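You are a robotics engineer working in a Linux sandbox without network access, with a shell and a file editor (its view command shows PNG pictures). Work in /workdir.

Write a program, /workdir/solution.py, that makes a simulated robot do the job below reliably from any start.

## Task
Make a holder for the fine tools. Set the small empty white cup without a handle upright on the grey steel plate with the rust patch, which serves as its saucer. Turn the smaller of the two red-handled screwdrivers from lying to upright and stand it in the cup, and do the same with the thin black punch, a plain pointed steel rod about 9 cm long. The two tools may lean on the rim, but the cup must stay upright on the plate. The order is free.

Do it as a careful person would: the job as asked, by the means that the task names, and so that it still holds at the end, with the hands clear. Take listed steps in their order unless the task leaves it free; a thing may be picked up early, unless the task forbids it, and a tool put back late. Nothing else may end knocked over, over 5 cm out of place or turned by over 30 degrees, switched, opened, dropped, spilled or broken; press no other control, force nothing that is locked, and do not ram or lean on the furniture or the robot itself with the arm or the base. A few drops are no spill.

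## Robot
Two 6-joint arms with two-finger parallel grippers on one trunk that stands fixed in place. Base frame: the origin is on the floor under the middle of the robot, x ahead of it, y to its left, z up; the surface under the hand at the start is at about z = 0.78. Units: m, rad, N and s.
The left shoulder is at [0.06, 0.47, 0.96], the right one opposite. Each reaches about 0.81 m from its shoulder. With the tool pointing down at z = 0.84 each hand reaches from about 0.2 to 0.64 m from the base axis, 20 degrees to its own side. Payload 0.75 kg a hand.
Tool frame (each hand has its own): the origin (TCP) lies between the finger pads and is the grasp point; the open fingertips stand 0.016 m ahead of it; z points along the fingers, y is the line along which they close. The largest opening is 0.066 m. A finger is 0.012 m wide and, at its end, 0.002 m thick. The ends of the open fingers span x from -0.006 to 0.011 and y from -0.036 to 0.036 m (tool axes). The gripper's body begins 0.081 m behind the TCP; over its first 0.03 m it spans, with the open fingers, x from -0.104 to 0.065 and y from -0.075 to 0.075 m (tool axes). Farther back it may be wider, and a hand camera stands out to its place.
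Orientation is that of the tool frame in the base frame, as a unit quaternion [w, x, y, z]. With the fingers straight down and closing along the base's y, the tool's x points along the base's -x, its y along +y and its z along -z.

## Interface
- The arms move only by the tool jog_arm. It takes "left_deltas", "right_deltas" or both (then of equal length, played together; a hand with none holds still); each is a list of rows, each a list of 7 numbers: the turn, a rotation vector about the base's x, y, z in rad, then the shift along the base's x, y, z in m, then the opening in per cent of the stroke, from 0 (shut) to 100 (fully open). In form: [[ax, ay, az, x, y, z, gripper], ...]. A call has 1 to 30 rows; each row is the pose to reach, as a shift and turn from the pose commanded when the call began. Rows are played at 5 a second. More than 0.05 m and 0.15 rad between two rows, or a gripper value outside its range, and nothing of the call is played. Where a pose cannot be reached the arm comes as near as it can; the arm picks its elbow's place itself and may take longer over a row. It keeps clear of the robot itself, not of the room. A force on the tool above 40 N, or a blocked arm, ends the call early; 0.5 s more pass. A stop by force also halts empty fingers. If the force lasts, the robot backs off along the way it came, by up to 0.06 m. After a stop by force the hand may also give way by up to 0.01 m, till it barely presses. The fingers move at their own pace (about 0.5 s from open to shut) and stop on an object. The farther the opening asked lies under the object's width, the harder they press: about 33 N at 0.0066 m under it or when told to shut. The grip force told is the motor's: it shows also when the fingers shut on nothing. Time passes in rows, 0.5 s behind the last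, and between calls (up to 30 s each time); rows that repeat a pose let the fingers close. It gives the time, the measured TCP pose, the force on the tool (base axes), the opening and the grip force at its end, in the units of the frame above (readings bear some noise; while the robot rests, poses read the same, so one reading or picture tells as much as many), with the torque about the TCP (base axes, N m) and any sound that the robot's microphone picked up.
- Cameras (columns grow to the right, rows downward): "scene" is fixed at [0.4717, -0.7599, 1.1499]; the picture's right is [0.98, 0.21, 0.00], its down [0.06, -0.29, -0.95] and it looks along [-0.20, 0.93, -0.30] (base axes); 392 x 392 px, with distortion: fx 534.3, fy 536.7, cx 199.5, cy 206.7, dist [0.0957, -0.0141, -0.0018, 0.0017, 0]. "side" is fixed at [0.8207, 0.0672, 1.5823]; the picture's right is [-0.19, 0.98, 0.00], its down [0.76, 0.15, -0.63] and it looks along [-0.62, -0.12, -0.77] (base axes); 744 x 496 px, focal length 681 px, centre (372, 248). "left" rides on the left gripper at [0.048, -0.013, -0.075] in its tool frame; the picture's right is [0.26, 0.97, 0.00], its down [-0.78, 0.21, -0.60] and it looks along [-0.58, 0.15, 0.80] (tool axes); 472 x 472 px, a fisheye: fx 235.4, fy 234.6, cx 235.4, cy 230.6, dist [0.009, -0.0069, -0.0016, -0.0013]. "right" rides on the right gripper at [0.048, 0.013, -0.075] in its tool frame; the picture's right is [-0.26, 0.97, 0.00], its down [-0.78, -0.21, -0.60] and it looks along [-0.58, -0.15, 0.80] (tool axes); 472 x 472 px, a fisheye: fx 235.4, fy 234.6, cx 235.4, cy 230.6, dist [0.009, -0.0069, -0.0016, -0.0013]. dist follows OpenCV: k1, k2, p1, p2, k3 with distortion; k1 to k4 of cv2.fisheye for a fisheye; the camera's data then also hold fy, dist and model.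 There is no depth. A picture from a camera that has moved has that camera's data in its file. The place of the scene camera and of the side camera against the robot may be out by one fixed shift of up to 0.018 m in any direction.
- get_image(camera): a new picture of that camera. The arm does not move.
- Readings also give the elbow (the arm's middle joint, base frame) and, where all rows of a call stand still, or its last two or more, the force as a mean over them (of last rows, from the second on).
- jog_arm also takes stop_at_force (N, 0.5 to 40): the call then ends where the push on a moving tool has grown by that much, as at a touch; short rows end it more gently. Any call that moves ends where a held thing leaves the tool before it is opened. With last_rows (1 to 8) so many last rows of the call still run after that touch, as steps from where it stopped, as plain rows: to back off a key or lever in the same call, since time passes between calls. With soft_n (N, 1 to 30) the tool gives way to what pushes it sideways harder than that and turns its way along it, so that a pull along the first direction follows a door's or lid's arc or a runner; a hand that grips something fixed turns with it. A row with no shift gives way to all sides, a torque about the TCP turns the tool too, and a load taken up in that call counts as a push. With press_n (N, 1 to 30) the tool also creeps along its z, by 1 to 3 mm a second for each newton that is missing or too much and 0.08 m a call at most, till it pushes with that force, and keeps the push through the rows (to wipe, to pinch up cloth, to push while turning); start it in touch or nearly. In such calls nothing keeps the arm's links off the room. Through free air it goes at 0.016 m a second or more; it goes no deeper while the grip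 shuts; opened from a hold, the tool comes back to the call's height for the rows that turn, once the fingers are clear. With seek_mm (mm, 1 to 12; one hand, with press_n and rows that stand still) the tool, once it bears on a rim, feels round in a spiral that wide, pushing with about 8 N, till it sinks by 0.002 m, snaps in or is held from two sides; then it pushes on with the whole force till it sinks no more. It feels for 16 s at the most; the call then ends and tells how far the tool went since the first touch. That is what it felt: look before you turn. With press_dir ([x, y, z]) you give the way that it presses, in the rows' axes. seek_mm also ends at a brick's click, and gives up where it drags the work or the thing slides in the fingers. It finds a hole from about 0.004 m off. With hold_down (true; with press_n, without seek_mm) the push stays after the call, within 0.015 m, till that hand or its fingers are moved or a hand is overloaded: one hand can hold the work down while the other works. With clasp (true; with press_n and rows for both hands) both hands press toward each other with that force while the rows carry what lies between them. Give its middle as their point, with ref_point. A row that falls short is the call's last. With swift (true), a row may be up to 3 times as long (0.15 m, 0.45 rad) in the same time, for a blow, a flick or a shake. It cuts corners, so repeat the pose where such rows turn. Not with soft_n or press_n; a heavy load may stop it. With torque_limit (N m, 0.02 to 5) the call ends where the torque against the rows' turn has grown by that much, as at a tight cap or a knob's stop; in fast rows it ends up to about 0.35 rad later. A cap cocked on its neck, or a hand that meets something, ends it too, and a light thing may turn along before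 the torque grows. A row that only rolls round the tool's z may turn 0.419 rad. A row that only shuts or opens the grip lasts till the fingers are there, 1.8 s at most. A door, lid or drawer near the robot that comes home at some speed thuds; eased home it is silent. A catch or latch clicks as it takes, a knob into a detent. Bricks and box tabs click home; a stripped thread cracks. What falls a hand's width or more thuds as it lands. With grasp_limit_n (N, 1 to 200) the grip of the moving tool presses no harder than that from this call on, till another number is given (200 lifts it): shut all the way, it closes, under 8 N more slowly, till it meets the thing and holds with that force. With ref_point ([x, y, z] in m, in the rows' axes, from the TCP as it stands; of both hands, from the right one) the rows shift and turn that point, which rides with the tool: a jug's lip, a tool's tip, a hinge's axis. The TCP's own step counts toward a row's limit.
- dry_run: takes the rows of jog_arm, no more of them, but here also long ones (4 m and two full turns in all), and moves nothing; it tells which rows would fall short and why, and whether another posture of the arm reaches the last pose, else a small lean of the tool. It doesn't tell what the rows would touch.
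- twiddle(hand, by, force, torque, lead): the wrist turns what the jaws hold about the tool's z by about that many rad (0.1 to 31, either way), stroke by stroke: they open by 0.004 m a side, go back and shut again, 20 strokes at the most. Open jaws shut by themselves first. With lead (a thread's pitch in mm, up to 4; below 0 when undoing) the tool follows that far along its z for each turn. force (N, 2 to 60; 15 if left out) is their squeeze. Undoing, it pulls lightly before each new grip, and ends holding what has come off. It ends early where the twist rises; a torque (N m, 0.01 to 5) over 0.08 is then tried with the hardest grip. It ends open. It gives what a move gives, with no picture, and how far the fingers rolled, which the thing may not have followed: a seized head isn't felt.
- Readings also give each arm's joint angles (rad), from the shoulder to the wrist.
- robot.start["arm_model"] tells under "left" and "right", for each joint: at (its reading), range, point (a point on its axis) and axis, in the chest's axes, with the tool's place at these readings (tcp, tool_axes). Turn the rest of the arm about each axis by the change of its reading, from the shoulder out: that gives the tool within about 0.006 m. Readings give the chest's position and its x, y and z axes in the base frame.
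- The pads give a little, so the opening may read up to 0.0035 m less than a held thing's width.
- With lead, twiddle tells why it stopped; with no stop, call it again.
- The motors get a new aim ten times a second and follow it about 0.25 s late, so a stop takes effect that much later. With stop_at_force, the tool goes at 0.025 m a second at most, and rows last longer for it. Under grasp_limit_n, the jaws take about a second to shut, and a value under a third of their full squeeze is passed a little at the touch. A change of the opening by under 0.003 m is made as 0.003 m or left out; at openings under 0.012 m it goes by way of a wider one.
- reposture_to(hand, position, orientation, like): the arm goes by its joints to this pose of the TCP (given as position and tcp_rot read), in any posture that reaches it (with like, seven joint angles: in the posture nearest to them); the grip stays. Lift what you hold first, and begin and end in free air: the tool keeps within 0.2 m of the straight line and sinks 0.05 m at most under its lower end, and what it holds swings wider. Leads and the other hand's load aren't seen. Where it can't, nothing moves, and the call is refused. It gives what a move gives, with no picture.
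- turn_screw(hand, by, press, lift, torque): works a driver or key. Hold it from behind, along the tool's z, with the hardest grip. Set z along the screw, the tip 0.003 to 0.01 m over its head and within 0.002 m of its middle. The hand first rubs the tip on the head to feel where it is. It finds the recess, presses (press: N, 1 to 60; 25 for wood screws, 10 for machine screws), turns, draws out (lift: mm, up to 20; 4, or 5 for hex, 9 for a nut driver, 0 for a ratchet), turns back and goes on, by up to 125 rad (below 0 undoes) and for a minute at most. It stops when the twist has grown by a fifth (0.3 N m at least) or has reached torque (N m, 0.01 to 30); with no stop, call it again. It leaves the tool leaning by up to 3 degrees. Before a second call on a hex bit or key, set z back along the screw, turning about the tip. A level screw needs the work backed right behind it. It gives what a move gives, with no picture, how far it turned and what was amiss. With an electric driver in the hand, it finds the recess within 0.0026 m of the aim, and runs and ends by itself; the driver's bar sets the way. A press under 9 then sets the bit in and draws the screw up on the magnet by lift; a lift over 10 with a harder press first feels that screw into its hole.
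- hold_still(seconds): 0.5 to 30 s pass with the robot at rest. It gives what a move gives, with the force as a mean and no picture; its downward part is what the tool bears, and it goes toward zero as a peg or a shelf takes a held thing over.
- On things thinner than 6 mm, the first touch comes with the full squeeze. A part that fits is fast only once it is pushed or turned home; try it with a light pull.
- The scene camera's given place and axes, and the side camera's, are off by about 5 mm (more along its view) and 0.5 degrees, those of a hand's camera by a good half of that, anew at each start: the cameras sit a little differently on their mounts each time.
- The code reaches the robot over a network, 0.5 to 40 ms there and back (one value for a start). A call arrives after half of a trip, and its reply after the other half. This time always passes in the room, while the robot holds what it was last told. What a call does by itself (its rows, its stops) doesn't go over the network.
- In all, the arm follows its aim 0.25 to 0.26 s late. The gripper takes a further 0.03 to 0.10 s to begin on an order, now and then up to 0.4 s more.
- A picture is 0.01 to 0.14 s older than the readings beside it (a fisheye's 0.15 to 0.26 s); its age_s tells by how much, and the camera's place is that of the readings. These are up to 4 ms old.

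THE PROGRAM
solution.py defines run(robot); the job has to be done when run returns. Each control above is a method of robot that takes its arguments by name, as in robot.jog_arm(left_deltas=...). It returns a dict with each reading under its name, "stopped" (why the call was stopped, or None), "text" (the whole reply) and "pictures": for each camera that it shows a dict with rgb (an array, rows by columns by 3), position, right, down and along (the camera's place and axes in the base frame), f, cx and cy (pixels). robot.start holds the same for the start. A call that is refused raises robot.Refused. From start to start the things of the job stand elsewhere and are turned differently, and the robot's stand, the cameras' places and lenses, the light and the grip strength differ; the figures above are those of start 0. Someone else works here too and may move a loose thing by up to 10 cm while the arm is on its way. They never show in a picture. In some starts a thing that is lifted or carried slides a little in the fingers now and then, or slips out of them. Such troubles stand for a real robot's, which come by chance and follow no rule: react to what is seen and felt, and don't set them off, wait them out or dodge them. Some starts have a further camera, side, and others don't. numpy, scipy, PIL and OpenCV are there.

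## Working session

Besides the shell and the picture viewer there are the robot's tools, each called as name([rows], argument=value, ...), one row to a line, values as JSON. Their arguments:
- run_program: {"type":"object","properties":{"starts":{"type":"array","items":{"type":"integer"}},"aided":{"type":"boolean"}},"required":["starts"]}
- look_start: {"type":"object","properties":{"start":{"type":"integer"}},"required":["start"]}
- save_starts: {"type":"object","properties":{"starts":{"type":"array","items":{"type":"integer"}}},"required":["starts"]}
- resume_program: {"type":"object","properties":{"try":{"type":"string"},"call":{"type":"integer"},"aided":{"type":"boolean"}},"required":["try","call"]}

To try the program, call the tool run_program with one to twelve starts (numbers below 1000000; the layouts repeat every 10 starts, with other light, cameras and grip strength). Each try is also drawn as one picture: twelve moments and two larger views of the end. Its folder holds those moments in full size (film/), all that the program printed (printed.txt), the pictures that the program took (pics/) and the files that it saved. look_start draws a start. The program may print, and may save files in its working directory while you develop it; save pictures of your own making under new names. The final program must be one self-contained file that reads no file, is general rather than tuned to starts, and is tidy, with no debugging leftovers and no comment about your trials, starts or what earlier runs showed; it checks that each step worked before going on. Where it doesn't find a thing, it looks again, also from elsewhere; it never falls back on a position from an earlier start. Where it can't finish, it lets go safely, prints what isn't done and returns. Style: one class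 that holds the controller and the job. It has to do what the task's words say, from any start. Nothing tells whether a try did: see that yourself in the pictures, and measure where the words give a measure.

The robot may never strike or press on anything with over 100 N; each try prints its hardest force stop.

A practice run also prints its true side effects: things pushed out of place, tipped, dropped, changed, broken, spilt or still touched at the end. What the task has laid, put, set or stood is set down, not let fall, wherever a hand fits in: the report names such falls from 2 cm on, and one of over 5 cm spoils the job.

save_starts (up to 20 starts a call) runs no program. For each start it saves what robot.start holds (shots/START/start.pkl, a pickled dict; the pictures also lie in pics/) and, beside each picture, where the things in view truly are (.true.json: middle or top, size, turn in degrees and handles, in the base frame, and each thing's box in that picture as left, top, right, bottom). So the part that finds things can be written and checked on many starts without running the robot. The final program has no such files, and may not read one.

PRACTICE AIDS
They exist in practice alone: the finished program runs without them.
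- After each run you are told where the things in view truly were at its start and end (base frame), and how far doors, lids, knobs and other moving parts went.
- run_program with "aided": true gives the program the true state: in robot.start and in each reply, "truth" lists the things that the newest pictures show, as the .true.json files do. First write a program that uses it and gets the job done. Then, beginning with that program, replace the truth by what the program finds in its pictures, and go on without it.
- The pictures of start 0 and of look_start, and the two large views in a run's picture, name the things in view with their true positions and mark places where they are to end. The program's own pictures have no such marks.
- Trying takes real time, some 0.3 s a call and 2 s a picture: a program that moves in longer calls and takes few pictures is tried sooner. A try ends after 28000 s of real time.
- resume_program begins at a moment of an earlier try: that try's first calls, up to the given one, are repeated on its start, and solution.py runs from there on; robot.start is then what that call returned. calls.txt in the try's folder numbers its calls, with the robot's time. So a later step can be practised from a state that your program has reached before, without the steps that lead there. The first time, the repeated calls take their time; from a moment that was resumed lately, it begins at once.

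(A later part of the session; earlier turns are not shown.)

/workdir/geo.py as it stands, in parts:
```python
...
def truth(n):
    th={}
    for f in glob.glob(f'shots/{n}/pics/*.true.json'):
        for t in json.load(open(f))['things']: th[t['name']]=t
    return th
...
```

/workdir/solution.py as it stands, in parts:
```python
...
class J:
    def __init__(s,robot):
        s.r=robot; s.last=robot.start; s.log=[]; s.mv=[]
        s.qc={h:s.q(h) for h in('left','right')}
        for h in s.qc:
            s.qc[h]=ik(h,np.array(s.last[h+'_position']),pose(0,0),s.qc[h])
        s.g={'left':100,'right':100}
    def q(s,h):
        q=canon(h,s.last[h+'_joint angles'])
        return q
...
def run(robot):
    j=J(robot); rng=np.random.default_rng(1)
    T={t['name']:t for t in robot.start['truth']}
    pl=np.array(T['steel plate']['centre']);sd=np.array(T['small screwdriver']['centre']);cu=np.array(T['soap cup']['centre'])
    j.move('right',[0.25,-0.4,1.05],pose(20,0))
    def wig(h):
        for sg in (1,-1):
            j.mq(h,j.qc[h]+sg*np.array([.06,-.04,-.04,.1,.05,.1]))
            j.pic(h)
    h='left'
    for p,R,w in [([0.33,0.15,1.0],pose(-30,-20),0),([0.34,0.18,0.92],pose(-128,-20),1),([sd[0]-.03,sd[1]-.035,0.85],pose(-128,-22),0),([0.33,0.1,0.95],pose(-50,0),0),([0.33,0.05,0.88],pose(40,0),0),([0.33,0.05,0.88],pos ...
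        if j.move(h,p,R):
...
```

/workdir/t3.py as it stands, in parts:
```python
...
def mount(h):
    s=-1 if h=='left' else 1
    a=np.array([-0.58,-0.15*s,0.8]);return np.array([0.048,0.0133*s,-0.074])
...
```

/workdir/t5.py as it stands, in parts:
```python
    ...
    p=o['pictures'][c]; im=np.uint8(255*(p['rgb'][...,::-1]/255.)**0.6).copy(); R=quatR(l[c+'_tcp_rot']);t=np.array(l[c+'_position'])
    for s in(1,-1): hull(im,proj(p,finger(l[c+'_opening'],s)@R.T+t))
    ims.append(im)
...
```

```bash
cd /workdir; mkdir -p src
cat > src/a_geom.py <<'E'
"""Sets the white cup on the rusty plate and stands the punch and the small screwdriver in it.

The arms' readings are off by constant joint offsets.  These are fitted from how the texture of
the bench mat shifts between pictures of the hand cameras, so that all things can be measured,
and all moves planned, in the true base frame.
"""
from itertools import product
from types import SimpleNamespace

import cv2
import numpy as np
from scipy.optimize import least_squares
from scipy.spatial.transform import Rotation

# The robot.  Joints: waist, shoulder, elbow, forearm roll, wrist pitch, wrist roll.
HANDS = ("left", "right")
SIDE = {"left": 1, "right": -1}
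SHOULDER = {hand: np.array([0.06, 0.47 * SIDE[hand], 0.96]) for hand in HANDS}
UPPER_ARM, UPPER_ARM_BEND, FOREARM, HAND_LENGTH = 0.30585, 0.19595, 0.3, 0.1997
JOINT_LOW = np.array([-3.0, -1.7, 0.42, -2.95, 0.25, -2.95])  # clear of stops and singularities
JOINT_HIGH = np.array([3.0, 1.15, 2.8, 2.95, 2.1, 2.95])
JOINT_FRICTION = np.array([0.002, 0.0175, 0.007, 0.003, 0.003, 0.003])  # half the dead band, rad
JOINT_SAG = np.array([0.0, -0.018, -0.008, 0.0, 0.0, 0.0])  # command minus reading at rest
STROKE = 0.066
FINGERTIP = 0.016
FINGER_SECTIONS = ((0.016, -0.006, 0.009, 0.003),  # z, least x, most x, thickness
                   (-0.045, -0.020, 0.027, 0.024),
                   (-0.070, -0.022, 0.026, 0.030))
HAND_BOXES = (((-0.022, 0.022), (-0.075, 0.075), (-0.100, -0.072)),  # rail
              ((-0.104, -0.050), (-0.028, 0.028), (-0.125, -0.090)),  # housing
              ((0.035, 0.065), (-0.025, 0.025), (-0.098, -0.070)),  # camera
              ((-0.035, 0.035), (-0.030, 0.030), (-0.230, -0.100)))  # wrist
STAND_FRONT, STAND_TOP = 0.17, 0.833

# The bench and the things of the job.
BENCH_Z = 0.78
BENCH_AREA = (0.19, 0.70, -0.60, 0.48)  # least and most x, least and most y
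CUP_RADIUS, CUP_BORE, CUP_HEIGHT, CUP_FLOOR = 0.027, 0.024, 0.070, 0.004
PLATE_SIZE, PLATE_HEIGHT = np.array([0.110, 0.080]), 0.008
TOOLS = {"punch": SimpleNamespace(length=0.086, radius=0.0035, grip_in=0.009, leans=(10, 0, 18)),
         "screwdriver": SimpleNamespace(length=0.088, radius=0.006, grip_in=0.010,
                                        leans=(20, 10, 0))}
UP = np.array([0.0, 0.0, 1.0])


# ---------------------------------------------------------------------------------- geometry

def rot_y(angle):
    c, s = np.cos(angle), np.sin(angle)
    return np.array([[c, 0, s], [0, 1, 0], [-s, 0, c]])


def rot_z(angle):
    c, s = np.cos(angle), np.sin(angle)
    return np.array([[c, -s, 0], [s, c, 0], [0, 0, 1]])


def turn(rotvec):
    return cv2.Rodrigues(np.array(rotvec, float))[0]


def turn_between(start, end):
    return Rotation.from_matrix(end @ start.T).as_rotvec()


def unit(vector):
    return vector / np.linalg.norm(vector, axis=-1, keepdims=True)


def level(angle):
    """The horizontal unit vector of that bearing."""
    return np.array([np.cos(angle), np.sin(angle), 0.0])


def bearing(vector):
    return np.arctan2(vector[1], vector[0])


def gap(a, b):
    """Horizontal distance."""
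    return np.linalg.norm((np.asarray(a) - b)[..., :2], axis=-1)


def at_height(point, z):
    return np.array([point[0], point[1], z])


def segment_distance(points, a, b):
    share = np.clip((points - a) @ (b - a) / ((b - a) @ (b - a)), 0, 1)
    return np.linalg.norm(points - a - share[..., None] * (b - a), axis=-1)


def hand_axes(heading, tilt):
    """Tool axes with the fingers swung from straight down toward heading, the camera behind."""
    return rot_z(heading) @ rot_y(-tilt) @ np.diag([-1.0, 1.0, -1.0])


def forward(hand, q):
    """Position and axes of the TCP at these joint angles."""
    waist = rot_z(q[0])
    elbow = SHOULDER[hand] + waist @ rot_y(q[1] + UPPER_ARM_BEND)[:, 2] * UPPER_ARM
    forearm = waist @ rot_y(q[1] + q[2])
    axes = forearm @ rot_z(q[3]) @ rot_y(q[4]) @ rot_z(q[5])
    return elbow + forearm[:, 2] * FOREARM + axes[:, 2] * HAND_LENGTH, axes


def inverse(hand, position, axes):
    """Joint angles for a TCP pose, elbow up and wrist pitched down; None beyond reach."""
    wrist = position - axes[:, 2] * HAND_LENGTH - SHOULDER[hand]
    cosine = (wrist @ wrist - UPPER_ARM ** 2 - FOREARM ** 2) / (2 * UPPER_ARM * FOREARM)
    if abs(cosine) > 1:
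        return None
    bend = np.arccos(cosine)
    pitch = (np.arctan2(np.hypot(*wrist[:2]), wrist[2])
             - np.arctan2(FOREARM * np.sin(bend), UPPER_ARM + FOREARM * cosine))
    rest = (rot_z(bearing(wrist)) @ rot_y(pitch + bend)).T @ axes
    return np.array([bearing(wrist), pitch - UPPER_ARM_BEND, bend + UPPER_ARM_BEND,
                     bearing(rest[:, 2]), np.arccos(np.clip(rest[2, 2], -1, 1)),
                     np.arctan2(rest[2, 1], -rest[2, 0])])


def inverse_position(hand, position, q):
    """The first three joints of q changed so that the TCP comes to position; None if it can't."""
    q = q.copy()
    for _ in range(12):
        here = forward(hand, q)[0]
        if np.linalg.norm(position - here) < 2e-4:
            return q
        jacobian = np.array([forward(hand, q + step)[0] - here for step in 1e-4 * np.eye(6)[:3]])
        q[:3] += np.clip(np.linalg.lstsq(jacobian.T / 1e-4, position - here, 1e-3)[0], -0.3, 0.3)
    return None


def read_joints(reading, hand):
    q, mirror = reading[hand + "_joint angles"], -SIDE[hand]
    return np.array([mirror * q[0], q[1], q[3], mirror * q[4], q[5], mirror * q[6]])


def corrected(hand, q, offsets, position, axes):
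    """Where a frame on the hand truly is that the motors' angles q put at position and axes."""
    (read_at, read_axes), (true_at, true_axes) = forward(hand, q), forward(hand, q + offsets)
    error = true_axes @ read_axes.T
    return true_at + error @ (position - read_at), error @ axes


def finger_points(opening, side):
    """Points that outline one finger, in the tool frame."""
    corners = np.array([(x, side * (opening / 2 + y), z) for z, low, high, thick in FINGER_SECTIONS
                        for x in (low, high) for y in (0, thick)])
    between = [corners[:-4] * (1 - share) + corners[4:] * share for share in (0.2, 0.45, 0.7)]
    return np.concatenate([corners] + between)


def hand_points(opening):
    """Points that outline the whole hand, in the tool frame."""
    boxes = [list(product(*[np.linspace(low, high, 2 + int((high - low) / 0.05))
                            for low, high in box])) for box in HAND_BOXES]
    return np.concatenate([finger_points(opening, 1), finger_points(opening, -1)] + boxes)


# ----------------------------------------------------------------------------------- cameras

def to_pixels(view, points):
    """Projects points of the base frame through the fisheye of a hand camera."""
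    local = (points - view.position) @ view.axes
    radius = np.hypot(local[..., 0], local[..., 1]) + 1e-12
    angle = np.minimum(np.arctan2(radius, local[..., 2]), 1.45)
    bent = angle * np.polyval(np.r_[view.dist[::-1], 1], angle * angle)
    return local[..., :2] * (bent / radius)[..., None] * view.focal + view.centre


def to_rays(view, pixels):
    """Directions, in the base frame, in which the camera sees these pixels."""
    flat = (pixels - view.centre) / view.focal
    bent = np.linalg.norm(flat, axis=-1, keepdims=True) + 1e-12
    angle = bent
    for _ in range(4):
        angle = bent / np.polyval(np.r_[view.dist[::-1], 1], angle * angle)
    return np.concatenate([flat / bent * np.sin(angle), np.cos(angle)], -1) @ view.axes.T


def hit_level(origin, rays, z):
    return origin + rays * ((z - origin[..., 2]) / np.minimum(rays[..., 2], -1e-3))[..., None]


def sample(view, image, points):
    """The values of an image of that view where it shows the points; zero outside it."""
    pixels = to_pixels(view, points).astype(np.float32)
    grid = pixels.reshape(pixels.shape[0], -1, 2)
    values = cv2.remap(image, grid[..., 0], grid[..., 1], cv2.INTER_LINEAR)
    return values.reshape(pixels.shape[:-1] + image.shape[2:])


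def bench_grid(cell, z, area=BENCH_AREA):
    x, y = np.meshgrid(np.arange(*area[:2], cell), np.arange(*area[2:], cell), indexing="ij")
    return np.stack([x, y, np.full_like(x, z)], -1)


def footprint(view, points):
    """How much of a level surface at these points one pixel covers, in m."""
    offset = points - view.position
    return (offset ** 2).sum(-1) / np.maximum(-offset[..., 2], 1e-3) / view.focal[0]


def blur(image, sigma):
    return cv2.GaussianBlur(image.astype(np.float32), (0, 0), sigma)


def masked_blur(image, mask, sigma):
    return blur(image * mask, sigma) / (blur(mask, sigma) + 1e-6)


def grown(mask, pixels):
    disc = cv2.getStructuringElement(cv2.MORPH_ELLIPSE, (2 * abs(pixels) + 1,) * 2)
    return (cv2.dilate if pixels > 0 else cv2.erode)(mask.astype(np.uint8), disc) > 0


def make_view(picture, hand, reading):
    """A picture of a hand camera, with its lens, its stated pose and its colour measures."""
    u, _, v = np.linalg.svd(np.array([picture[axis] for axis in ("right", "down", "along")]).T)
    view = SimpleNamespace(
        hand=hand, q=read_joints(reading, hand), opening=reading[hand + "_opening"],
        stated=(np.array(picture["position"], float), u @ v),
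        focal=np.array([picture["f"], picture.get("fy", picture["f"])]),
        centre=np.array([picture["cx"], picture["cy"]]),
        dist=np.array(picture.get("dist", np.zeros(4)), float)[:4])
    view.position, view.axes = view.stated
    view.rgb = np.asarray(picture["rgb"])
    logs = np.log(blur(view.rgb, 0.7) + 4)
    view.light = logs.mean(2)
    view.green = logs[..., 1] - logs[..., 0]  # high on the mat, near 0 on grey, negative on red
    view.warm = logs[..., 1] - logs[..., 2]  # negative on blue, high on wood and brass

    rows, columns = np.indices(view.light.shape)
    inside = np.hypot(columns - view.centre[0], rows - view.centre[1]) < 1.03 * view.focal[0]
    fingers = np.zeros(inside.shape, np.uint8)
    tcp, axes = forward(hand, view.q)
    for side in (1, -1):
        outline = to_pixels(view, tcp + finger_points(view.opening, side) @ axes.T)
        cv2.fillConvexPoly(fingers, cv2.convexHull(outline.astype(np.int32)), 1)
    view.free = (inside & ~grown(fingers, 8) & (rows < 0.86 * len(rows))).astype(np.float32)
    view.mat = (inside & (blur(view.green, 1) > 0.22) & (blur(view.warm, 1) > 0.02)
                & (view.light > np.log(18))).astype(np.float32)
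    return view


# ------------------------------------------------------------------------------- calibration

TEXTURE_CELL, TEXTURE_PATCH = 0.0015, 16
# Expected errors: per hand six joint offsets and the camera's turn and shift; the bench's height.
CALIBRATION_SPREAD = np.r_[2 * ([0.015, 0.01, 0.01, 0.05, 0.05, 0.06] + 3 * [0.004] + 3 * [0.002]),
                           0.003]


def hand_errors(calibration, hand):
    """Joint offsets, camera turn and camera shift of one hand."""
    start = 12 * HANDS.index(hand)
    return np.split(calibration[start:start + 12], [6, 9])


def camera_pose(view, calibration):
    offsets, camera_turn, camera_shift = hand_errors(calibration, view.hand)
    position, axes = corrected(view.hand, view.q, offsets, *view.stated)
    return position + axes @ camera_shift, axes @ turn(camera_turn)


def mat_texture(view, grid):
    """The mat's fine mottling as seen from above, and where it is known."""
    known = sample(view, grown(view.mat > 0, -3).astype(np.float32), grid) > 0.99
    known = (known & (footprint(view, grid) < 0.003)).astype(np.float32)
    shade = sample(view, view.light - 0.3 * view.green, grid)
    return (masked_blur(shade, known, 1.1) - masked_blur(shade, known, 6)) * known, known


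def match_textures(first, second, grid, reach):
    """Pairs of bench points at which two textures show the same spot of the mat."""
    (texture, known), (other, other_known) = first, second
    half, search = TEXTURE_PATCH, int(reach / TEXTURE_CELL)
    padded = cv2.copyMakeBorder(other, *[search] * 4, cv2.BORDER_CONSTANT)
    cover = np.minimum(*[cv2.blur(mask, (2 * half + 1,) * 2) for mask in (known, other_known)])
    found = []
    for i, j in product(*[range(half, size - half, half) for size in known.shape]):
        if cover[i, j] < 0.65:
            continue
        patch = texture[i - half:i + half + 1, j - half:j + half + 1]
        around = padded[i - half:i + half + 1 + 2 * search, j - half:j + half + 1 + 2 * search]
        score = cv2.matchTemplate(around, patch, cv2.TM_CCORR_NORMED)
        a, b = np.unravel_index(score.argmax(), score.shape)
        if score[a, b] > 0.5 and 0 < min(a, b) and max(a, b) < 2 * search:
            fine = [(low - high) / (2 * (low + high - 2 * top) - 1e-9)
                    for low, top, high in (score[a - 1:a + 2, b], score[a, b - 1:b + 2])]
            shift = (np.array([a, b]) + fine - search) * TEXTURE_CELL
            found.append((grid[i, j], grid[i, j] + np.r_[shift, 0]))
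    if len(found) < 7:
        return None
    found = np.array(found)
    ends = [np.ascontiguousarray(found[:, k, :2] * 1000, np.float32) for k in (0, 1)]
    agree = cv2.estimateAffine2D(*ends, ransacReprojThreshold=1.5 + 40 * reach)[1].ravel() > 0
    return found[agree] if agree.sum() >= max(7, 0.4 * len(found)) else None


def tie_views(first, second, points):
    """Turns matched bench points into rays of the two cameras, which outlast a calibration."""
    views = (first, second)
    spread = np.hypot(*[footprint(view, points[:, k]) for k, view in enumerate(views)])
    return SimpleNamespace(
        views=views, spread=0.0002 + 0.3 * spread, weight=min(1.0, np.sqrt(12 / len(points))),
        rays=[unit(points[:, k] - view.position) @ view.axes for k, view in enumerate(views)])


def fit_calibration(ties, calibration):
    """The errors of arms, cameras and bench height under which the tied rays meet on the bench."""
    views = {id(view): view for tie in ties for view in tie.views}

    def misses(errors):
        poses = {key: camera_pose(view, errors) for key, view in views.items()}
        out = []
        for tie in ties:
            hits = [hit_level(poses[id(view)][0], rays @ poses[id(view)][1].T, BENCH_Z + errors[-1])
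                    for view, rays in zip(tie.views, tie.rays)]
            out.append((hits[0] - hits[1])[:, :2] / tie.spread[:, None])
        return np.concatenate(out)

    weights = np.concatenate([np.full(len(tie.spread), tie.weight) for tie in ties])
    for limit in (30.0, 4.0, 2.0):
        trust = weights / np.sqrt(1 + (misses(calibration) ** 2).sum(1) / limit ** 2)
        fit = least_squares(
            lambda x: np.r_[(misses(x) * trust[:, None]).ravel(), x / CALIBRATION_SPREAD],
            calibration, x_scale=CALIBRATION_SPREAD, max_nfev=2)
        calibration = fit.x
    doubt = np.sqrt(np.diag(np.linalg.inv(fit.jac.T @ fit.jac)))
    return calibration, doubt
E
cat > t6.py <<'E'
import pickle,time,sys
exec(open('src/a_geom.py').read())
np.set_printoptions(precision=1,suppress=True,linewidth=200)
for run in('003_start0','003_start7','003_start19'):
  st,log=pickle.load(open(f'runs/{run}/log.pkl','rb'))[:2]
  for ks in([0,1,5,10,16,17,23],range(32)):
    V=[make_view(st['pictures'][h],h,st) for h in HANDS]+[make_view(log[k][1]['pictures'][log[k][0]],log[k][0],log[k][2]) for k in ks]
    cal=np.zeros(25);t=time.time()
    for reach in(0.045,0.025,0.008):
        g=bench_grid(TEXTURE_CELL,BENCH_Z+cal[-1]); T=[mat_texture(v,g) for v in V]; ties=[]
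        for i in range(len(V)):
            for j in (range(i) if len(V)<12 else range(max(0,i-7),i,2)):
                m=match_textures(T[i],T[j],g,reach)
                if m is not None: ties.append(tie_views(V[i],V[j],m))
        cal,d=fit_calibration(ties,cal)
        for v in V: v.position,v.axes=camera_pose(v,cal)
    print(run,len(V),len(ties),round(time.time()-t,1),'z',round(cal[-1]*1000,1),round(d[-1]*1000,1))
    for h in HANDS:
        a=hand_errors(cal,h);b=hand_errors(d,h); print('   ',np.degrees(a[0]),np.degrees(a[1]),a[2]*1000,'+-',np.degrees(b[0]).round(2).tolist(),b[2]*1000)
E
python3 t6.py
```

```text
003_start0 9 30 2.6 z 1.4 1.0
    [-0.1  0.5  0.1  2.6  2.5  0.1] [0.1 0.  0. ] [1.8 1.4 3.1] +- [0.05, 0.17, 0.17, 0.04, 0.09, 0.23] [0.4 0.3 0.2]
    [ 1.   0.1 -0.2  1.  -1.4  5.8] [0.  0.4 0.3] [-0.8  0.9 -0.9] +- [0.07, 0.16, 0.28, 0.06, 0.21, 0.24] [0.3 0.4 0.7]
003_start0 34 115 9.3 z -2.7 0.3
    [ 0.1  1.  -0.4  2.6  2.4  0.2] [0.2 0.1 0.1] [1.7 1.2 3.7] +- [0.02, 0.04, 0.05, 0.02, 0.02, 0.23] [0.2 0.1 0.1]
    [ 0.5  0.6 -0.5  1.2 -1.4  5.4] [-0.   0.2  0.3] [-1.   0.9 -0.2] +- [0.03, 0.05, 0.04, 0.02, 0.03, 0.23] [0.2 0.2 0.1]
003_start7 9 32 2.3 z 0.5 0.9
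    [ 0.2  0.5 -0.6 -1.2  0.4 -2.2] [-0.1  0.   0. ] [ 1.7  0.1 -0. ] +- [0.07, 0.16, 0.18, 0.05, 0.09, 0.23] [0.4 0.3 0.2]
    [ 1.   0.5 -0.4 -3.2  0.2 -0. ] [0.  0.1 0.1] [-0.1  2.2  4.6] +- [0.09, 0.18, 0.18, 0.06, 0.1, 0.26] [0.4 0.4 0.8]
003_start7 34 114 8.4 z 0.4 0.3
    [ 0.1  0.3 -0.7 -1.   0.5 -2.1] [0.1 0.2 0. ] [ 0.6  0.6 -0.3] +- [0.02, 0.04, 0.05, 0.02, 0.02, 0.23] [0.2 0.1 0.1]
    [ 0.9  0.3 -0.3 -3.1  0.3  0.1] [-0.1  0.1  0.1] [-0.6  2.   4. ] +- [0.03, 0.06, 0.04, 0.02, 0.03, 0.23] [0.2 0.2 0.2]
003_start19 9 33 2.3 z -0.7 1.1
    [ 1.6 -0.7  0.7 -5.2 -0.1 -2.7] [-0.2  0.1  0.1] [1.5 1.7 0.2] +- [0.04, 0.15, 0.15, 0.04, 0.07, 0.23] [0.4 0.3 0.2]
    [-0.9 -0.1  0.1  1.5  1.6  0.4] [0.2 0.1 0.1] [1.7 1.9 0.7] +- [0.07, 0.16, 0.25, 0.05, 0.18, 0.24] [0.3 0.4 0.6]
003_start19 34 114 8.7 z -2.6 0.3
    [ 1.5 -0.2  0.5 -5.1 -0.4 -2.6] [-0.2  0.2  0.1] [1.4 1.7 0.1] +- [0.02, 0.04, 0.05, 0.02, 0.02, 0.23] [0.2 0.1 0.1]
    [-1.   0.1  0.2  1.6  1.4  0.6] [ 0.2  0.1 -0. ] [1.4 1.9 0.2] +- [0.03, 0.05, 0.04, 0.01, 0.03, 0.23] [0.2 0.1 0.1]
```

```bash
cd /workdir; python3 - <<'E'
s=open('src/a_geom.py').read()
s=s.replace("return position + axes @ camera_shift, axes @ turn(camera_turn)","return position + axes @ camera_shift - calibration[-1] * UP, axes @ turn(camera_turn)")
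s=s.replace("BENCH_Z + errors[-1])","BENCH_Z)")
s=s.replace("""    doubt = np.sqrt(np.diag(np.linalg.inv(fit.jac.T @ fit.jac)))
    return calibration, doubt""","    return calibration")
s=s.replace("grip_in=0.009, leans=(10, 0, 18)","grip_in=0.008, leans=(10, 0, 18)").replace("grip_in=0.010","grip_in=0.009")
open('src/a_geom.py','w').write(s)
E
cat > src/b_see.py <<'E'


# -------------------------------------------------------------------------------- perception
E
cat > src/c_job.py <<'E'


# --------------------------------------------------------------------------------------- job

FAST, SLOW, CREEP = 0.028, 0.012, 0.005  # m per row
ROOM_CELL, ROOM_HEIGHT = 0.01, 0.16
# Outlooks over the bench: x, y to the hand's own side, z, heading to its own side, tilt.
SURVEY = ((0.40, 0.30, 1.04, -20, 0), (0.38, 0.16, 0.99, -85, -12), (0.40, 0.08, 0.98, -35, 28),
          (0.36, 0.05, 0.98, -5, 0))
PARKED = (0.27, 0.40, 1.10, -20, 0)


class ToolHolderJob:
    """Controls both arms and does the job.  A step that fails raises RuntimeError."""

    def __init__(self, robot):
        self.robot = robot
        self.reading = robot.start
        self.calibration = np.zeros(len(CALIBRATION_SPREAD))
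        self.views = [make_view(robot.start["pictures"][hand], hand, robot.start) for hand in HANDS]
        self.ties = []
        self.mount = {}
        for view in self.views:
            tcp, axes = forward(view.hand, view.q)
            self.mount[view.hand] = (view.position - tcp) @ axes
        self.sag = {hand: JOINT_SAG.copy() for hand in HANDS}
        self.aim = {hand: self.joints(hand) + JOINT_SAG for hand in HANDS}
        self.opening = {hand: STROKE for hand in HANDS}
        self.load = {hand: None for hand in HANDS}
        self.room = np.stack([bench_grid(ROOM_CELL, BENCH_Z + height)
                              for height in np.arange(0.02, ROOM_HEIGHT, ROOM_CELL)], 2)
        self.seen_clear = np.zeros(self.room.shape[:3], bool)
        self.unknown = None
        self.bench_front = None
        self.things = {}
        self.stood = {}

    # ------------------------------------------------------------------------------ the arms

    def joints(self, hand):
        return read_joints(self.reading, hand)

    def offsets(self, hand):
        return hand_errors(self.calibration, hand)[0]

    def pose_at(self, hand, q):
        """The true pose of the TCP at the motor angles q."""
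        position, axes = forward(hand, q + self.offsets(hand))
        return position - self.calibration[-1] * UP, axes

    def pose(self, hand):
        """The true pose of the TCP now."""
        q = self.joints(hand)
        position, axes = corrected(hand, q, self.offsets(hand),
                                   np.array(self.reading[hand + "_position"]), forward(hand, q)[1])
        return position - self.calibration[-1] * UP, axes

    def solve(self, hand, position, axes, slack=0.0):
        """Motor angles for a true pose, or None where the arm can't take it."""
        q = inverse(hand, position + self.calibration[-1] * UP, axes)
        if q is None:
            return None
        q = q - self.offsets(hand)
        return q if np.all(q > JOINT_LOW - slack) and np.all(q < JOINT_HIGH + slack) else None

    def line(self, hand, q, position, axes, step):
        """Motor angles along the straight way from q to a pose, or None."""
        start, start_axes = self.pose_at(hand, q)
        rotvec = turn_between(start_axes, axes)
        count = int(max(np.linalg.norm(position - start) / step,
                        np.linalg.norm(rotvec) / (4 * step))) + 1
        path = [q]
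        for share in np.arange(1, count + 1) / count:
            path.append(self.solve(hand, start + share * (position - start),
                                   turn(share * rotvec) @ start_axes, slack=0.05))
            if path[-1] is None or np.abs(path[-1] - path[-2]).max() > 0.5:
                return None
        return path[1:]

    def swing(self, hand, q, position, axes):
        """Like line, but the wrist's joints turn evenly, which keeps them off their limits."""
        goal = self.solve(hand, position, axes, slack=0.05)
        if goal is None:
            return None
        offsets = self.offsets(hand)
        start, end = forward(hand, q + offsets)[0], forward(hand, goal + offsets)[0]
        count = int(max(np.linalg.norm(end - start) / FAST, np.abs(goal - q).max() / 0.12)) + 1
        path = []
        for share in np.arange(1, count) / count:
            even = q + share * (goal - q)
            exact = inverse_position(hand, start + share * (end - start), even + offsets)
            usable = exact is not None and exact[2] - offsets[2] > JOINT_LOW[2]
            path.append(exact - offsets if usable else even)
        return path + [goal]

    def follow(self, hand, path, opening=None, rest=1):
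        """Plays a path of motor angles, each joint commanded ahead of it by its friction."""
        if opening is not None:
            self.opening[hand] = opening
        start = self.joints(hand)
        aims, lead, mark, way = [self.aim[hand]], self.aim[hand] - start, start, np.zeros(6)
        for q in path:
            moving = np.abs(q - mark) > 0.002
            way = np.where(moving, np.sign(q - mark), way)
            mark = np.where(moving, q, mark)
            aim = q + np.where(way != 0, self.sag[hand] + way * JOINT_FRICTION, lead)
            (a, a_axes), (b, b_axes) = forward(hand, aims[-1]), forward(hand, aim)
            parts = int(max(np.linalg.norm(b - a) / 0.04,
                            np.linalg.norm(turn_between(a_axes, b_axes)) / 0.135)) + 1
            aims += list(np.linspace(aims[-1], aim, parts + 1)[1:])
        self.play(hand, aims[1:] + aims[-1:] * rest)
        lag = self.aim[hand] - self.joints(hand) - way * JOINT_FRICTION
        sag = np.clip(lag, JOINT_SAG - 0.03, JOINT_SAG + 0.03)
        self.sag[hand] += 0.7 * (way != 0) * (sag - self.sag[hand])

    def play(self, hand, aims):
        """Sends commanded joint angles to the robot as rows of TCP poses."""
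        percent = float(np.clip(100 * self.opening[hand] / STROKE, 0, 100))
        for first in range(0, len(aims), 30):
            origin, origin_axes = forward(hand, self.aim[hand])
            poses = [forward(hand, aim) for aim in aims[first:first + 30]]
            rows = [np.r_[turn_between(origin_axes, axes), position - origin, percent].tolist()
                    for position, axes in poses]
            self.reading = self.robot.jog_arm(**{hand + "_deltas": rows})
            self.aim[hand] = aims[first:first + 30][-1]
            short = np.linalg.norm(poses[-1][0] - self.reading[hand + "_position"]) > 0.045
            if self.reading["stopped"] or short:
                self.aim[hand] = self.joints(hand) + self.sag[hand]
                raise RuntimeError(f"the {hand} arm stopped: {self.reading['stopped'] or 'short'}")

    def grip(self, hand, opening):
        """Sets the fingers and returns the opening that they come to."""
        self.opening[hand] = opening
        self.play(hand, [self.aim[hand]] * 4)
        return self.reading[hand + "_opening"]

    def move(self, hand, position, axes, step=SLOW, opening=None):
        path = self.line(hand, self.joints(hand), position, axes, step)
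        if path is None:
            raise RuntimeError(f"the {hand} arm has no straight way to {position.round(3)}")
        self.follow(hand, path, opening)

    def settle(self, hand, position, axes, tolerance=0.002):
        """Corrects the pose till the TCP is within tolerance of position."""
        for _ in range(4):
            if np.linalg.norm(self.pose(hand)[0] - position) < tolerance:
                return
            self.move(hand, position, axes, CREEP)

    def rise(self, hand, height, step=SLOW):
        """Lifts the hand; at the end of its reach it draws back as it goes."""
        position, axes = self.pose(hand)
        back = unit(at_height(SHOULDER[hand] - position, 0))
        for retreat in (0.0, 0.2, 0.5, 1.0):
            path = self.line(hand, self.joints(hand), position + height * (UP + retreat * back),
                             axes, step)
            if path is not None:
                return self.follow(hand, path)
        raise RuntimeError(f"the {hand} arm can't rise")

    def travel(self, hand, position, axes, opening=None):
        """Brings the hand to a pose by the lowest way that keeps it and its load clear."""
        q = self.joints(hand)
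        start, start_axes = self.pose_at(hand, q)
        body = hand_points(max(self.reading[hand + "_opening"], opening or 0))
        if self.load[hand] is not None:
            body = np.concatenate([body, self.load[hand]])
        routes = []
        for height in (0.0, 0.88, 0.92, 0.96, 1.0, 1.06):
            if 0 < height <= min(start[2], position[2]):
                continue
            above = at_height(position, max(height, position[2]))
            path = [q]
            if height > start[2]:
                path = self.line(hand, q, at_height(start, height), start_axes, FAST)
            across = path and self.swing(hand, path[-1], above, axes)
            down = across and self.line(hand, across[-1], position, axes, FAST)
            if down:
                path = path + across + down
                poses = [self.pose_at(hand, joints) for joints in path]
                cost = sum(self.crowding(body @ frame.T + at) for at, frame in poses)
                routes.append((cost + 0.1 * len(path), path))
        if not routes:
            raise RuntimeError(f"the {hand} arm has no way to {position.round(3)}")
        self.follow(hand, min(routes, key=lambda route: route[0])[1], opening)

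    def outlook(self, hand, x, y, z, heading, tilt):
        side = SIDE[hand]
        return np.array([x, side * y, z]), hand_axes(np.radians(side * heading), np.radians(tilt))

    def park(self, hand):
        position, axes = self.outlook(hand, *PARKED)
        if np.linalg.norm(self.pose(hand)[0] - position) > 0.04:
            self.travel(hand, position, axes)

    def make_way_for(self, hand):
        self.park(HANDS[1 - HANDS.index(hand)])

    def strain(self, q):
        """How awkward a posture is: near a limit, or with the forearm rolled far."""
        if q is None:
            return np.inf
        margin = np.minimum(q - JOINT_LOW, JOINT_HIGH - q)
        return 8 * np.clip(0.3 - margin, 0, None).sum() + 0.3 * abs(q[3]) + 0.1 * abs(q[5])

    # ------------------------------------------------------------------------------ the room

    def look(self, hand):
        """Takes a picture, improves the calibration with it and notes the free room it shows."""
        picture = self.robot.get_image(camera=hand)["pictures"][hand]
        view = make_view(picture, hand, self.reading)
        view.position, view.axes = camera_pose(view, self.calibration)
        self.views.append(view)
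        if self.bench_front is not None:
            grid = bench_grid(TEXTURE_CELL, BENCH_Z)
            view.texture = mat_texture(view, grid)
            partners = sorted(self.views[:-1],
                              key=lambda other: -(other.texture[1] * view.texture[1]).sum())[:3]
            self.calibrate([(view, other) for other in partners], 0.015)
            self.note_room(view)
        return view

    def calibrate(self, pairs, reach):
        grid = bench_grid(TEXTURE_CELL, BENCH_Z)
        textures = {id(view): view for pair in pairs for view in pair}
        for view in textures.values():
            view.texture = mat_texture(view, grid)
        for first, second in pairs:
            points = match_textures(first.texture, second.texture, grid, reach)
            if points is not None:
                self.ties.append(tie_views(first, second, points))
        if self.ties:
            self.calibration = fit_calibration(self.ties, self.calibration)
        for view in self.views:
            view.position, view.axes = camera_pose(view, self.calibration)

    def note_room(self, view):
        """A place is free if the mat, or the gap before the bench, is seen through it."""
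        below = hit_level(view.position, self.room - view.position, BENCH_Z)
        before = (below[..., 0] < self.bench_front + 0.01) & (self.room[..., 2] < view.position[2])
        self.seen_clear |= sample(view, view.mat, self.room) > 0.9
        self.seen_clear |= before & (sample(view, view.free, self.room) > 0.9)
        self.seen_clear |= self.room[..., 0] < self.bench_front
        self.unknown = uniform_filter((~self.seen_clear).astype(np.float32), 3) ** 2

    def crowding(self, points, mind_cup=True):
        """A penalty for points of a hand that come near the stand, the cup or unknown room."""
        x, z = points[:, 0], points[:, 2]
        cost = 5.0 * ((x < STAND_FRONT + 0.012) & (z < STAND_TOP + 0.022)).sum()
        cost += 5.0 * (z < BENCH_Z - 0.004).sum()
        if mind_cup and "cup" in self.things:
            base = self.things["cup"].base
            top = base[2] + CUP_HEIGHT + (0.035 if self.stood else 0.012)
            cost += 5.0 * ((gap(points, base) < CUP_RADIUS + 0.022) & (z < top)).sum()
        if self.unknown is None:
            return cost + (z < BENCH_Z + ROOM_HEIGHT).sum()
        cells = np.round((points - self.room[0, 0, 0]) / ROOM_CELL).astype(int)
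        cells = cells[np.all((cells >= 0) & (cells < self.unknown.shape), axis=1)]
        return cost + 0.5 * self.unknown[tuple(cells.T)].sum()

    def survey(self):
        """Looks over the bench with both hands, calibrates, and finds the things."""
        for hand in HANDS:
            self.make_way_for(hand)
            for outlook in SURVEY:
                self.travel(hand, *self.outlook(hand, *outlook))
                self.look(hand)
        for reach in (0.045, 0.025, 0.008):
            self.ties = []
            self.calibrate(list(combinations(self.views, 2)), reach)
        grid = bench_grid(TEXTURE_CELL, BENCH_Z)
        cover = np.max([view.texture[1] for view in self.views], axis=0).mean(1)
        self.bench_front = grid[np.argmax(cover > 0.5 * cover.max()), 0, 0] - 0.005
        for view in self.views:
            self.note_room(view)
        for name in ("cup", "plate", *TOOLS):
            found = [thing for view in self.views[2:] if (thing := self.spot(name, view))]
            if found:
                self.things[name] = max(found, key=lambda thing: thing.quality)

    def vantage(self, hand, target, sight, tilts, distances):
        """The handiest pose that shows target along sight (tool frame), with its cost."""
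        body = hand_points(self.opening[hand])
        if self.load[hand] is not None:
            body = np.concatenate([body, self.load[hand]])
        now, best = self.joints(hand), (np.inf, None, None)
        for swivel, (i, tilt), (j, distance) in product(range(-90, 91, 15), enumerate(tilts),
                                                        enumerate(distances)):
            axes = hand_axes(bearing(target - SHOULDER[hand]) + np.radians(swivel),
                             np.radians(tilt))
            position = target - axes @ (distance * unit(np.array(sight)) + self.mount[hand])
            q = self.solve(hand, position, axes)
            if q is not None:
                cost = (self.strain(q) + self.crowding(body @ axes.T + position) + 0.6 * (i + j)
                        + 0.3 * np.abs(q - now).max())
                best = min(best, (cost, position, axes), key=lambda option: option[0])
        return best

    def look_down_at(self, target, hands=HANDS, distance=0.16):
        """Takes a close picture of a place from above with an empty hand."""
        options = [(self.vantage(hand, target, (-0.27, 0, 1), (-10, 5, 20, 35, 50),
                                 (distance, distance + 0.04, distance + 0.1)), hand)
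                   for hand in hands]
        (cost, position, axes), hand = min(options, key=lambda option: option[0][0])
        if position is None:
            raise RuntimeError(f"no hand gets a view of {target.round(3)}")
        self.make_way_for(hand)
        self.travel(hand, position, axes, STROKE)
        return self.look(hand)

    def spot(self, name, view, near=None):
        raise NotImplementedError

    def update(self, name, view):
        """Measures a thing anew in a view; returns how far it is from where it was thought."""
        old = self.things.get(name)
        new = self.spot(name, view, old)
        if new is None:
            return None
        self.things[name] = new
        return np.inf if old is None else np.abs(new.marks - old.marks).max()

    def search(self, name):
        """Finds a thing that is not where it was seen last."""
        if name in self.things:
            view = self.look_down_at(self.things[name].marks.mean(0), distance=0.25)
            if self.update(name, view) is not None:
                return
            del self.things[name]
        for hand in HANDS:
            self.make_way_for(hand)
            for outlook in SURVEY:
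                self.travel(hand, *self.outlook(hand, *outlook), STROKE)
                if self.update(name, self.look(hand)) is not None:
                    return
        raise RuntimeError(f"the {name} was not found")

    def hover_over(self, name, plan, height):
        """Brings an open hand over a thing till a picture from there confirms the planned grasp."""
        for _ in range(6):
            if name not in self.things:
                self.search(name)
            grasp = plan()
            self.make_way_for(grasp.hand)
            self.travel(grasp.hand, grasp.position + height * UP, grasp.axes, STROKE)
            change = self.update(name, self.look(grasp.hand))
            if change is None:
                self.search(name)
            elif change < 0.012:
                final = plan(grasp.choice)
                if final.cost < grasp.cost + 3:
                    return final
        raise RuntimeError(f"no steady view of the {name}")

    # ------------------------------------------------------------------------------- the cup

    def cup_seat(self):
        """Where on the plate the cup's base goes: a little toward the arm with the longer way."""
        plate = self.things["plate"]
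        far = max(SHOULDER.values(), key=lambda shoulder: gap(shoulder, plate.centre))
        shift = unit(at_height(far - plate.centre, 0)) * np.clip(gap(far, plate.centre) - 0.72,
                                                                 0, 0.02)
        limit = np.r_[PLATE_SIZE / 2 - CUP_RADIUS - 0.008, 0]
        return plate.centre + plate.axes @ np.clip(shift @ plate.axes, -limit, limit)

    def plan_cup_grasp(self, choice=None):
        cup, seat, body = self.things["cup"], self.cup_seat(), hand_points(STROKE)
        hold = (CUP_HEIGHT - 0.018) * UP
        choices = [choice] if choice else product(HANDS, (12, 0, 22, 32, 42), range(-90, 91, 15))
        plans = []
        for hand, tilt, swivel in choices:
            axes, seat_axes = [
                hand_axes(bearing(place - SHOULDER[hand]) + np.radians(swivel), np.radians(tilt))
                for place in (cup.base, seat)]
            position = cup.base + (CUP_HEIGHT - 0.018) * cup.axis
            cost = max(self.strain(self.solve(hand, *pose))
                       for pose in ((position, axes), (position + 0.06 * UP, axes),
                                    (seat + hold, seat_axes), (seat + hold + 0.06 * UP, seat_axes)))
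            if cost < np.inf:
                cost += 0.03 * abs(tilt - 10) + 0.01 * abs(swivel)
                cost += self.crowding(body @ axes.T + position + 0.02 * UP, mind_cup=False)
            plans.append(SimpleNamespace(cost=cost, hand=hand, position=position, axes=axes,
                                         seat_axes=seat_axes, choice=(hand, tilt, swivel)))
        return self.cheapest(plans, choice, "no hand can carry the cup to the plate")

    @staticmethod
    def cheapest(plans, chosen, complaint):
        best = min(plans, key=lambda plan: plan.cost)
        if best.cost == np.inf and not chosen:
            raise RuntimeError(complaint)
        return best

    def set_cup_on_plate(self):
        if "plate" not in self.things:
            self.search("plate")
        grasp = self.hover_over("cup", self.plan_cup_grasp, 0.06)
        hand, axes = grasp.hand, grasp.axes
        self.settle(hand, grasp.position + 0.045 * UP, axes)
        self.move(hand, grasp.position, axes, CREEP)
        self.settle(hand, grasp.position, axes, 0.003)
        self.look(hand)
        if not 0.044 < self.grip(hand, 0.0) < 0.060:
            raise RuntimeError("the fingers did not close on the cup")
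        position = self.pose(hand)[0]
        hold = position - self.things["cup"].base
        hold = grasp.seat_axes @ axes.T @ hold
        seat = self.cup_seat()
        carry = seat[2] + hold[2] + 0.014
        self.move(hand, at_height(position, carry), axes, CREEP)
        self.look(hand)
        self.move(hand, at_height(seat + hold, carry), grasp.seat_axes)
        self.settle(hand, at_height(seat + hold, carry), grasp.seat_axes, 0.003)
        self.look(hand)
        self.move(hand, seat + hold - 0.002 * UP, grasp.seat_axes, 0.003)
        self.things["cup"] = cup_at(seat)
        self.grip(hand, STROKE)
        self.rise(hand, 0.06, CREEP)
        self.update("cup", self.look(hand))

    # ----------------------------------------------------------------------------- the tools

    def plan_tool_grasp(self, name, choice=None):
        tool, kind = self.things[name], TOOLS[name]
        body = hand_points(2 * kind.radius + 0.014)
        plans = []
        for hand, reverse, lean in [choice] if choice else product(HANDS, (0, 1), kind.leans):
            top, foot = tool.marks[::-1] if reverse else tool.marks
            way = unit(at_height(foot - top, 0))
            axes = hand_axes(bearing(-way), -np.radians(lean))
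            position = top + (kind.grip_in + 0.008 * reverse) * way - FINGERTIP * axes[:, 2]
            position[2] = top[2] - kind.radius - (body @ axes[2]).min()
            cost = max(self.strain(self.solve(hand, position + up * UP, axes)) for up in (0, 0.05))
            if cost < np.inf:
                rod = (np.array([top, foot]) - position) @ axes
                cost += self.crowding(body @ axes.T + position) + 8 * reverse
                cost += 0.7 * kind.leans.index(lean) + self.plan_stand(hand, name, rod).cost
            plans.append(SimpleNamespace(cost=cost, hand=hand, position=position, axes=axes,
                                         reverse=reverse, choice=(hand, reverse, lean)))
        return self.cheapest(plans, choice, f"no hand can bring the {name} to the cup")

    def plan_stand(self, hand, name, rod):
        """The pose in which a held rod (top and foot in the tool frame) stands in the cup."""
        base, radius = self.things["cup"].base, TOOLS[name].radius
        body, way = hand_points(2 * radius + 0.012), unit(rod[1] - rod[0])
        floor = base + (CUP_FLOOR + 0.002) * UP
        feet = floor + np.array([r * level(angle) for r in (0.0, 0.006, 0.011, 0.015)
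                                 for angle in np.arange(0, 2 * np.pi, np.pi / 8)])
        others = []
        for top in self.stood.values():  # its foot is at the middle or has slid to the far wall
            others += [(top, floor), (top, floor - 0.022 * unit(at_height(top - base, 0)))]
        best = SimpleNamespace(cost=np.inf)
        for swivel, lean in product(range(-75, 76, 15), (10, 4, -4, -10)):
            heading = bearing(base - SHOULDER[hand]) + np.radians(swivel)
            axes = hand_axes(heading, np.arctan2(way[0], way[2]) - np.radians(lean))
            shafts = feet[:, None] - np.linspace(0, CUP_HEIGHT, 8)[:, None] * (axes @ way)
            room = CUP_BORE - gap(shafts, base).max(1)
            for other in others:
                room = np.minimum(room, segment_distance(shafts, *other).min(1) - 0.004)
            merit = np.minimum(room - radius, 0.010) - 0.1 * gap(feet, base)
            position = feet[merit.argmax()] - axes @ rod[1]
            cost = max(self.strain(self.solve(hand, position + up * UP, axes))
                       for up in (0, CUP_HEIGHT + 0.012))
            if cost < best.cost:
                points = body @ axes.T + position
                cost += self.crowding(points, mind_cup=False) + 0.05 * (10 - lean)
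                cost += 500 * (0.010 - merit.max())
                cost += sum(3.0 * (gap(points, top) < 0.012).any() for top in self.stood.values())
                if cost < best.cost:
                    best = SimpleNamespace(cost=cost, position=position, axes=axes)
        return best

    def touch_down(self, hand, position, axes):
        """Lowers the fingertips till the bench holds them back."""
        self.move(hand, position + 0.008 * UP, axes, CREEP * 1.5)
        self.settle(hand, position + 0.008 * UP, axes)
        sag = self.sag[hand].copy()
        for depth in (0.003, 0.006, 0.009):
            self.move(hand, position - depth * UP, axes, 0.003)
            self.sag[hand] = sag.copy()
            if self.pose(hand)[0][2] > position[2] - depth + 0.002:
                return

    def pick_tool(self, name):
        """Takes a lying tool by one end; returns the hand and the tool's ends in its frame."""
        kind = TOOLS[name]
        grasp = self.hover_over(name, lambda choice=None: self.plan_tool_grasp(name, choice), 0.05)
        hand, axes = grasp.hand, grasp.axes
        self.opening[hand] = 2 * kind.radius + 0.014
        self.move(hand, grasp.position + 0.035 * UP, axes)
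        self.touch_down(hand, grasp.position, axes)
        if not kind.radius * 0.7 < self.grip(hand, 0.0) < 2 * kind.radius + 0.003:
            raise RuntimeError(f"the fingers did not close on the {name}")
        position, axes = self.pose(hand)
        ends = self.things[name].marks[::-1 if grasp.reverse else 1]
        rod = (ends - position) @ axes * [1, 0, 1]
        self.load[hand] = np.linspace(*rod, 6)
        self.rise(hand, 0.05, CREEP * 1.5)
        self.look(hand)
        return hand, rod

    def stand_tool(self, name):
        hand, rod = self.pick_tool(name)
        _, position, axes = self.vantage(hand, self.things["cup"].marks[1],
                                         (-0.05, -0.25 * SIDE[hand], 1), (35, 45, 55),
                                         (0.17, 0.20, 0.24))
        self.travel(hand, position, axes)
        self.update("cup", self.look(hand))
        stand = self.plan_stand(hand, name, rod)
        above = stand.position + (CUP_HEIGHT + 0.012) * UP
        self.travel(hand, above, stand.axes)
        self.settle(hand, above, stand.axes)
        self.look(hand)
        self.move(hand, stand.position, stand.axes, CREEP)
        self.look(hand)
        self.grip(hand, 2 * TOOLS[name].radius + 0.012)
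        self.load[hand] = None
        self.stood[name] = stand.position + stand.axes @ rod[0]
        self.move(hand, stand.position + 0.02 * UP - 0.03 * stand.axes[:, 2], stand.axes, CREEP)
        self.rise(hand, 0.04)
        self.update("cup", self.look_down_at(self.things["cup"].marks[1]))

    def run(self):
        self.survey()
        self.set_cup_on_plate()
        for name in TOOLS:
            self.stand_tool(name)
        for hand in HANDS:
            self.park(hand)


def run(robot):
    ToolHolderJob(robot).run()
E
cat >> src/b_see.py <<'E'

def cup_at(base, axis=UP, quality=0.0):
    return SimpleNamespace(base=base, axis=axis, quality=quality,
                           marks=np.array([base, base + CUP_HEIGHT * axis]))


def plate_at(centre, yaw, quality=0.0):
    centre = at_height(centre, BENCH_Z + PLATE_HEIGHT)
    return SimpleNamespace(centre=centre, axes=rot_z(yaw), quality=quality, marks=centre[None])
E
python3 - <<'E'
s=open('src/a_geom.py').read()
s=s.replace("from itertools import product","from itertools import combinations, product").replace("from scipy.optimize","from scipy.ndimage import uniform_filter\nfrom scipy.optimize")
s=s.replace("FINGER_SECTIONS = ((0.016, -0.006, 0.009, 0.003)","FINGER_SECTIONS = ((0.016, -0.006, 0.007, 0.003)")
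open('src/a_geom.py','w').write(s)
E
cat > src/z_dev.py <<'E'


# ======== development only
import pickle as _pk, traceback as _tb, time as _tm, builtins as _bi
_LOG=[]
def dbg(*a): _LOG.append(' '.join(str(np.round(x,4)) if isinstance(x,(np.ndarray,float)) else str(x) for x in a))
class _Rec:
    def __init__(s,r): s.r=r; s.start=r.start; s.Refused=r.Refused; s.calls=[]; s.truth={}; s.note(r.start)
    def note(s,o):
        for t in o.get('truth',[]): s.truth[t['name']]=t
    def __getattr__(s,n):
        f=getattr(s.r,n)
        def g(**k):
            o=f(**k); s.note(o); s.calls.append((n,k,o))
            if o.get('stopped') or 'short' in o['text'] or 'sound' in o['text'] or 'heard' in o['text']:
                dbg('  !!',len(s.calls),n,o.get('stopped'),[l for l in o['text'].split('\n') if not l.startswith(('left_','right_','chest','t:')) and 'joints allow' not in l])
            return o
        return g
def _wrap(name,show=None):
    f=getattr(ToolHolderJob,name,None)
    if f is None: return
    def g(self,*a,**k):
        r=f(self,*a,**k)
        if show: dbg(len(self.robot.calls),name,*show(self,a,r))
        return r
    setattr(ToolHolderJob,name,g)
def _err(s,a,r):
    p,R=s.pose(a[0]); return [a[0],a[1].round(3),'err',((p-a[1])*1000).round(1),np.degrees(turn_between(a[2],R)).round(1),'F',s.reading[a[0]+'_contact_force']]
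for _n in('move','travel'): _wrap(_n,_err)
_wrap('grip',lambda s,a,r:[a,r,s.reading[a[0]+'_grip_force']])
_wrap('look',lambda s,a,r:[a,'view',len(s.views)-1,'ties',len(s.ties),'dz',round(s.calibration[-1]*1000,1)])
_wrap('hover_over',lambda s,a,r:[a[0],r.choice,float(r.cost)])
_wrap('update',lambda s,a,r:[a[0],r,s.things[a[0]].marks.round(4).tolist() if a[0] in s.things else None])
_wrap('survey',lambda s,a,r:[len(s.ties),s.bench_front,np.degrees(s.offsets('left')).round(1),np.degrees(s.offsets('right')).round(1),{k:(v.marks.round(3).tolist(),round(float(v.quality),2)) for k,v in s.things.items()}])
def _truth_spot(self,name,view,near=None):
    t=self.robot.truth[{'cup':'soap cup','plate':'steel plate','punch':'centre punch','screwdriver':'small screwdriver'}[name]]
    c=np.array(t['centre']);y=np.radians(t['yaw'])
    if name=='cup': return cup_at(c-0.035*UP)
    if name=='plate': return plate_at(c,y)
    c[2]=BENCH_Z+TOOLS[name].radius
    return SimpleNamespace(marks=np.array([c+level(y)*TOOLS[name].length/2,c-level(y)*TOOLS[name].length/2]),quality=0)
def run(robot):
    r=_Rec(robot); job=None
    if AID: ToolHolderJob.spot=_truth_spot
    try:
        job=ToolHolderJob(r); job.run()
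    except Exception: dbg(_tb.format_exc()); _bi.print(_tb.format_exc()[-400:])
    open('dbg.txt','w').write('\n'.join(_LOG)+'\n')
    _pk.dump((robot.start,r.calls,job.calibration),open('rec.pkl','wb'))
E
cat > build.sh <<'E'
#!/bin/bash
cd /workdir
cat src/a_geom.py src/b_see.py src/c_job.py > core.py
case $1 in
 final) cp core.py solution.py;;
 aid) { cat core.py; echo "AID=True"; cat src/z_dev.py; } > solution.py;;
 *) { cat core.py; echo "AID=False"; cat src/z_dev.py; } > solution.py;;
esac
python3 -c "import ast;ast.parse(open('solution.py').read())"
E
chmod +x build.sh; ./build.sh aid; python3 -c "
from core import *
class R: start=__import__('pickle').load(open('shots/0/start.pkl','rb'))
j=ToolHolderJob(R)
for h in HANDS:
  for o in SURVEY+(PARKED,): print(h,j.solve(h,*j.outlook(h,*o)))
"
```

```text
left [-0.46364761  0.07047331  1.55154284  0.          1.51957651 -0.11458176]
left [-0.82647735  0.42750015  1.21995137  0.12784609  1.66014869  0.65786806]
left [-0.90662314  0.26874583  1.56194092  0.18335682  0.8487766  -0.38475592]
left [-0.95054684  0.58893637  0.97079062  0.          1.58186567 -0.86328038]
left [-0.32175055 -0.44537197  1.87128041  0.          1.71568421  0.0273153 ]
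right [0.46364761 0.07047331 1.55154284 0.         1.51957651 0.11458176]
right [ 0.82647735  0.42750015  1.21995137 -0.12784609  1.66014869 -0.65786806]
right [ 0.90662314  0.26874583  1.56194092 -0.18335682  0.8487766   0.38475592]
right [0.95054684 0.58893637 0.97079062 0.         1.58186567 0.86328038]
right [ 0.32175055 -0.44537197  1.87128041  0.          1.71568421 -0.0273153 ]
```

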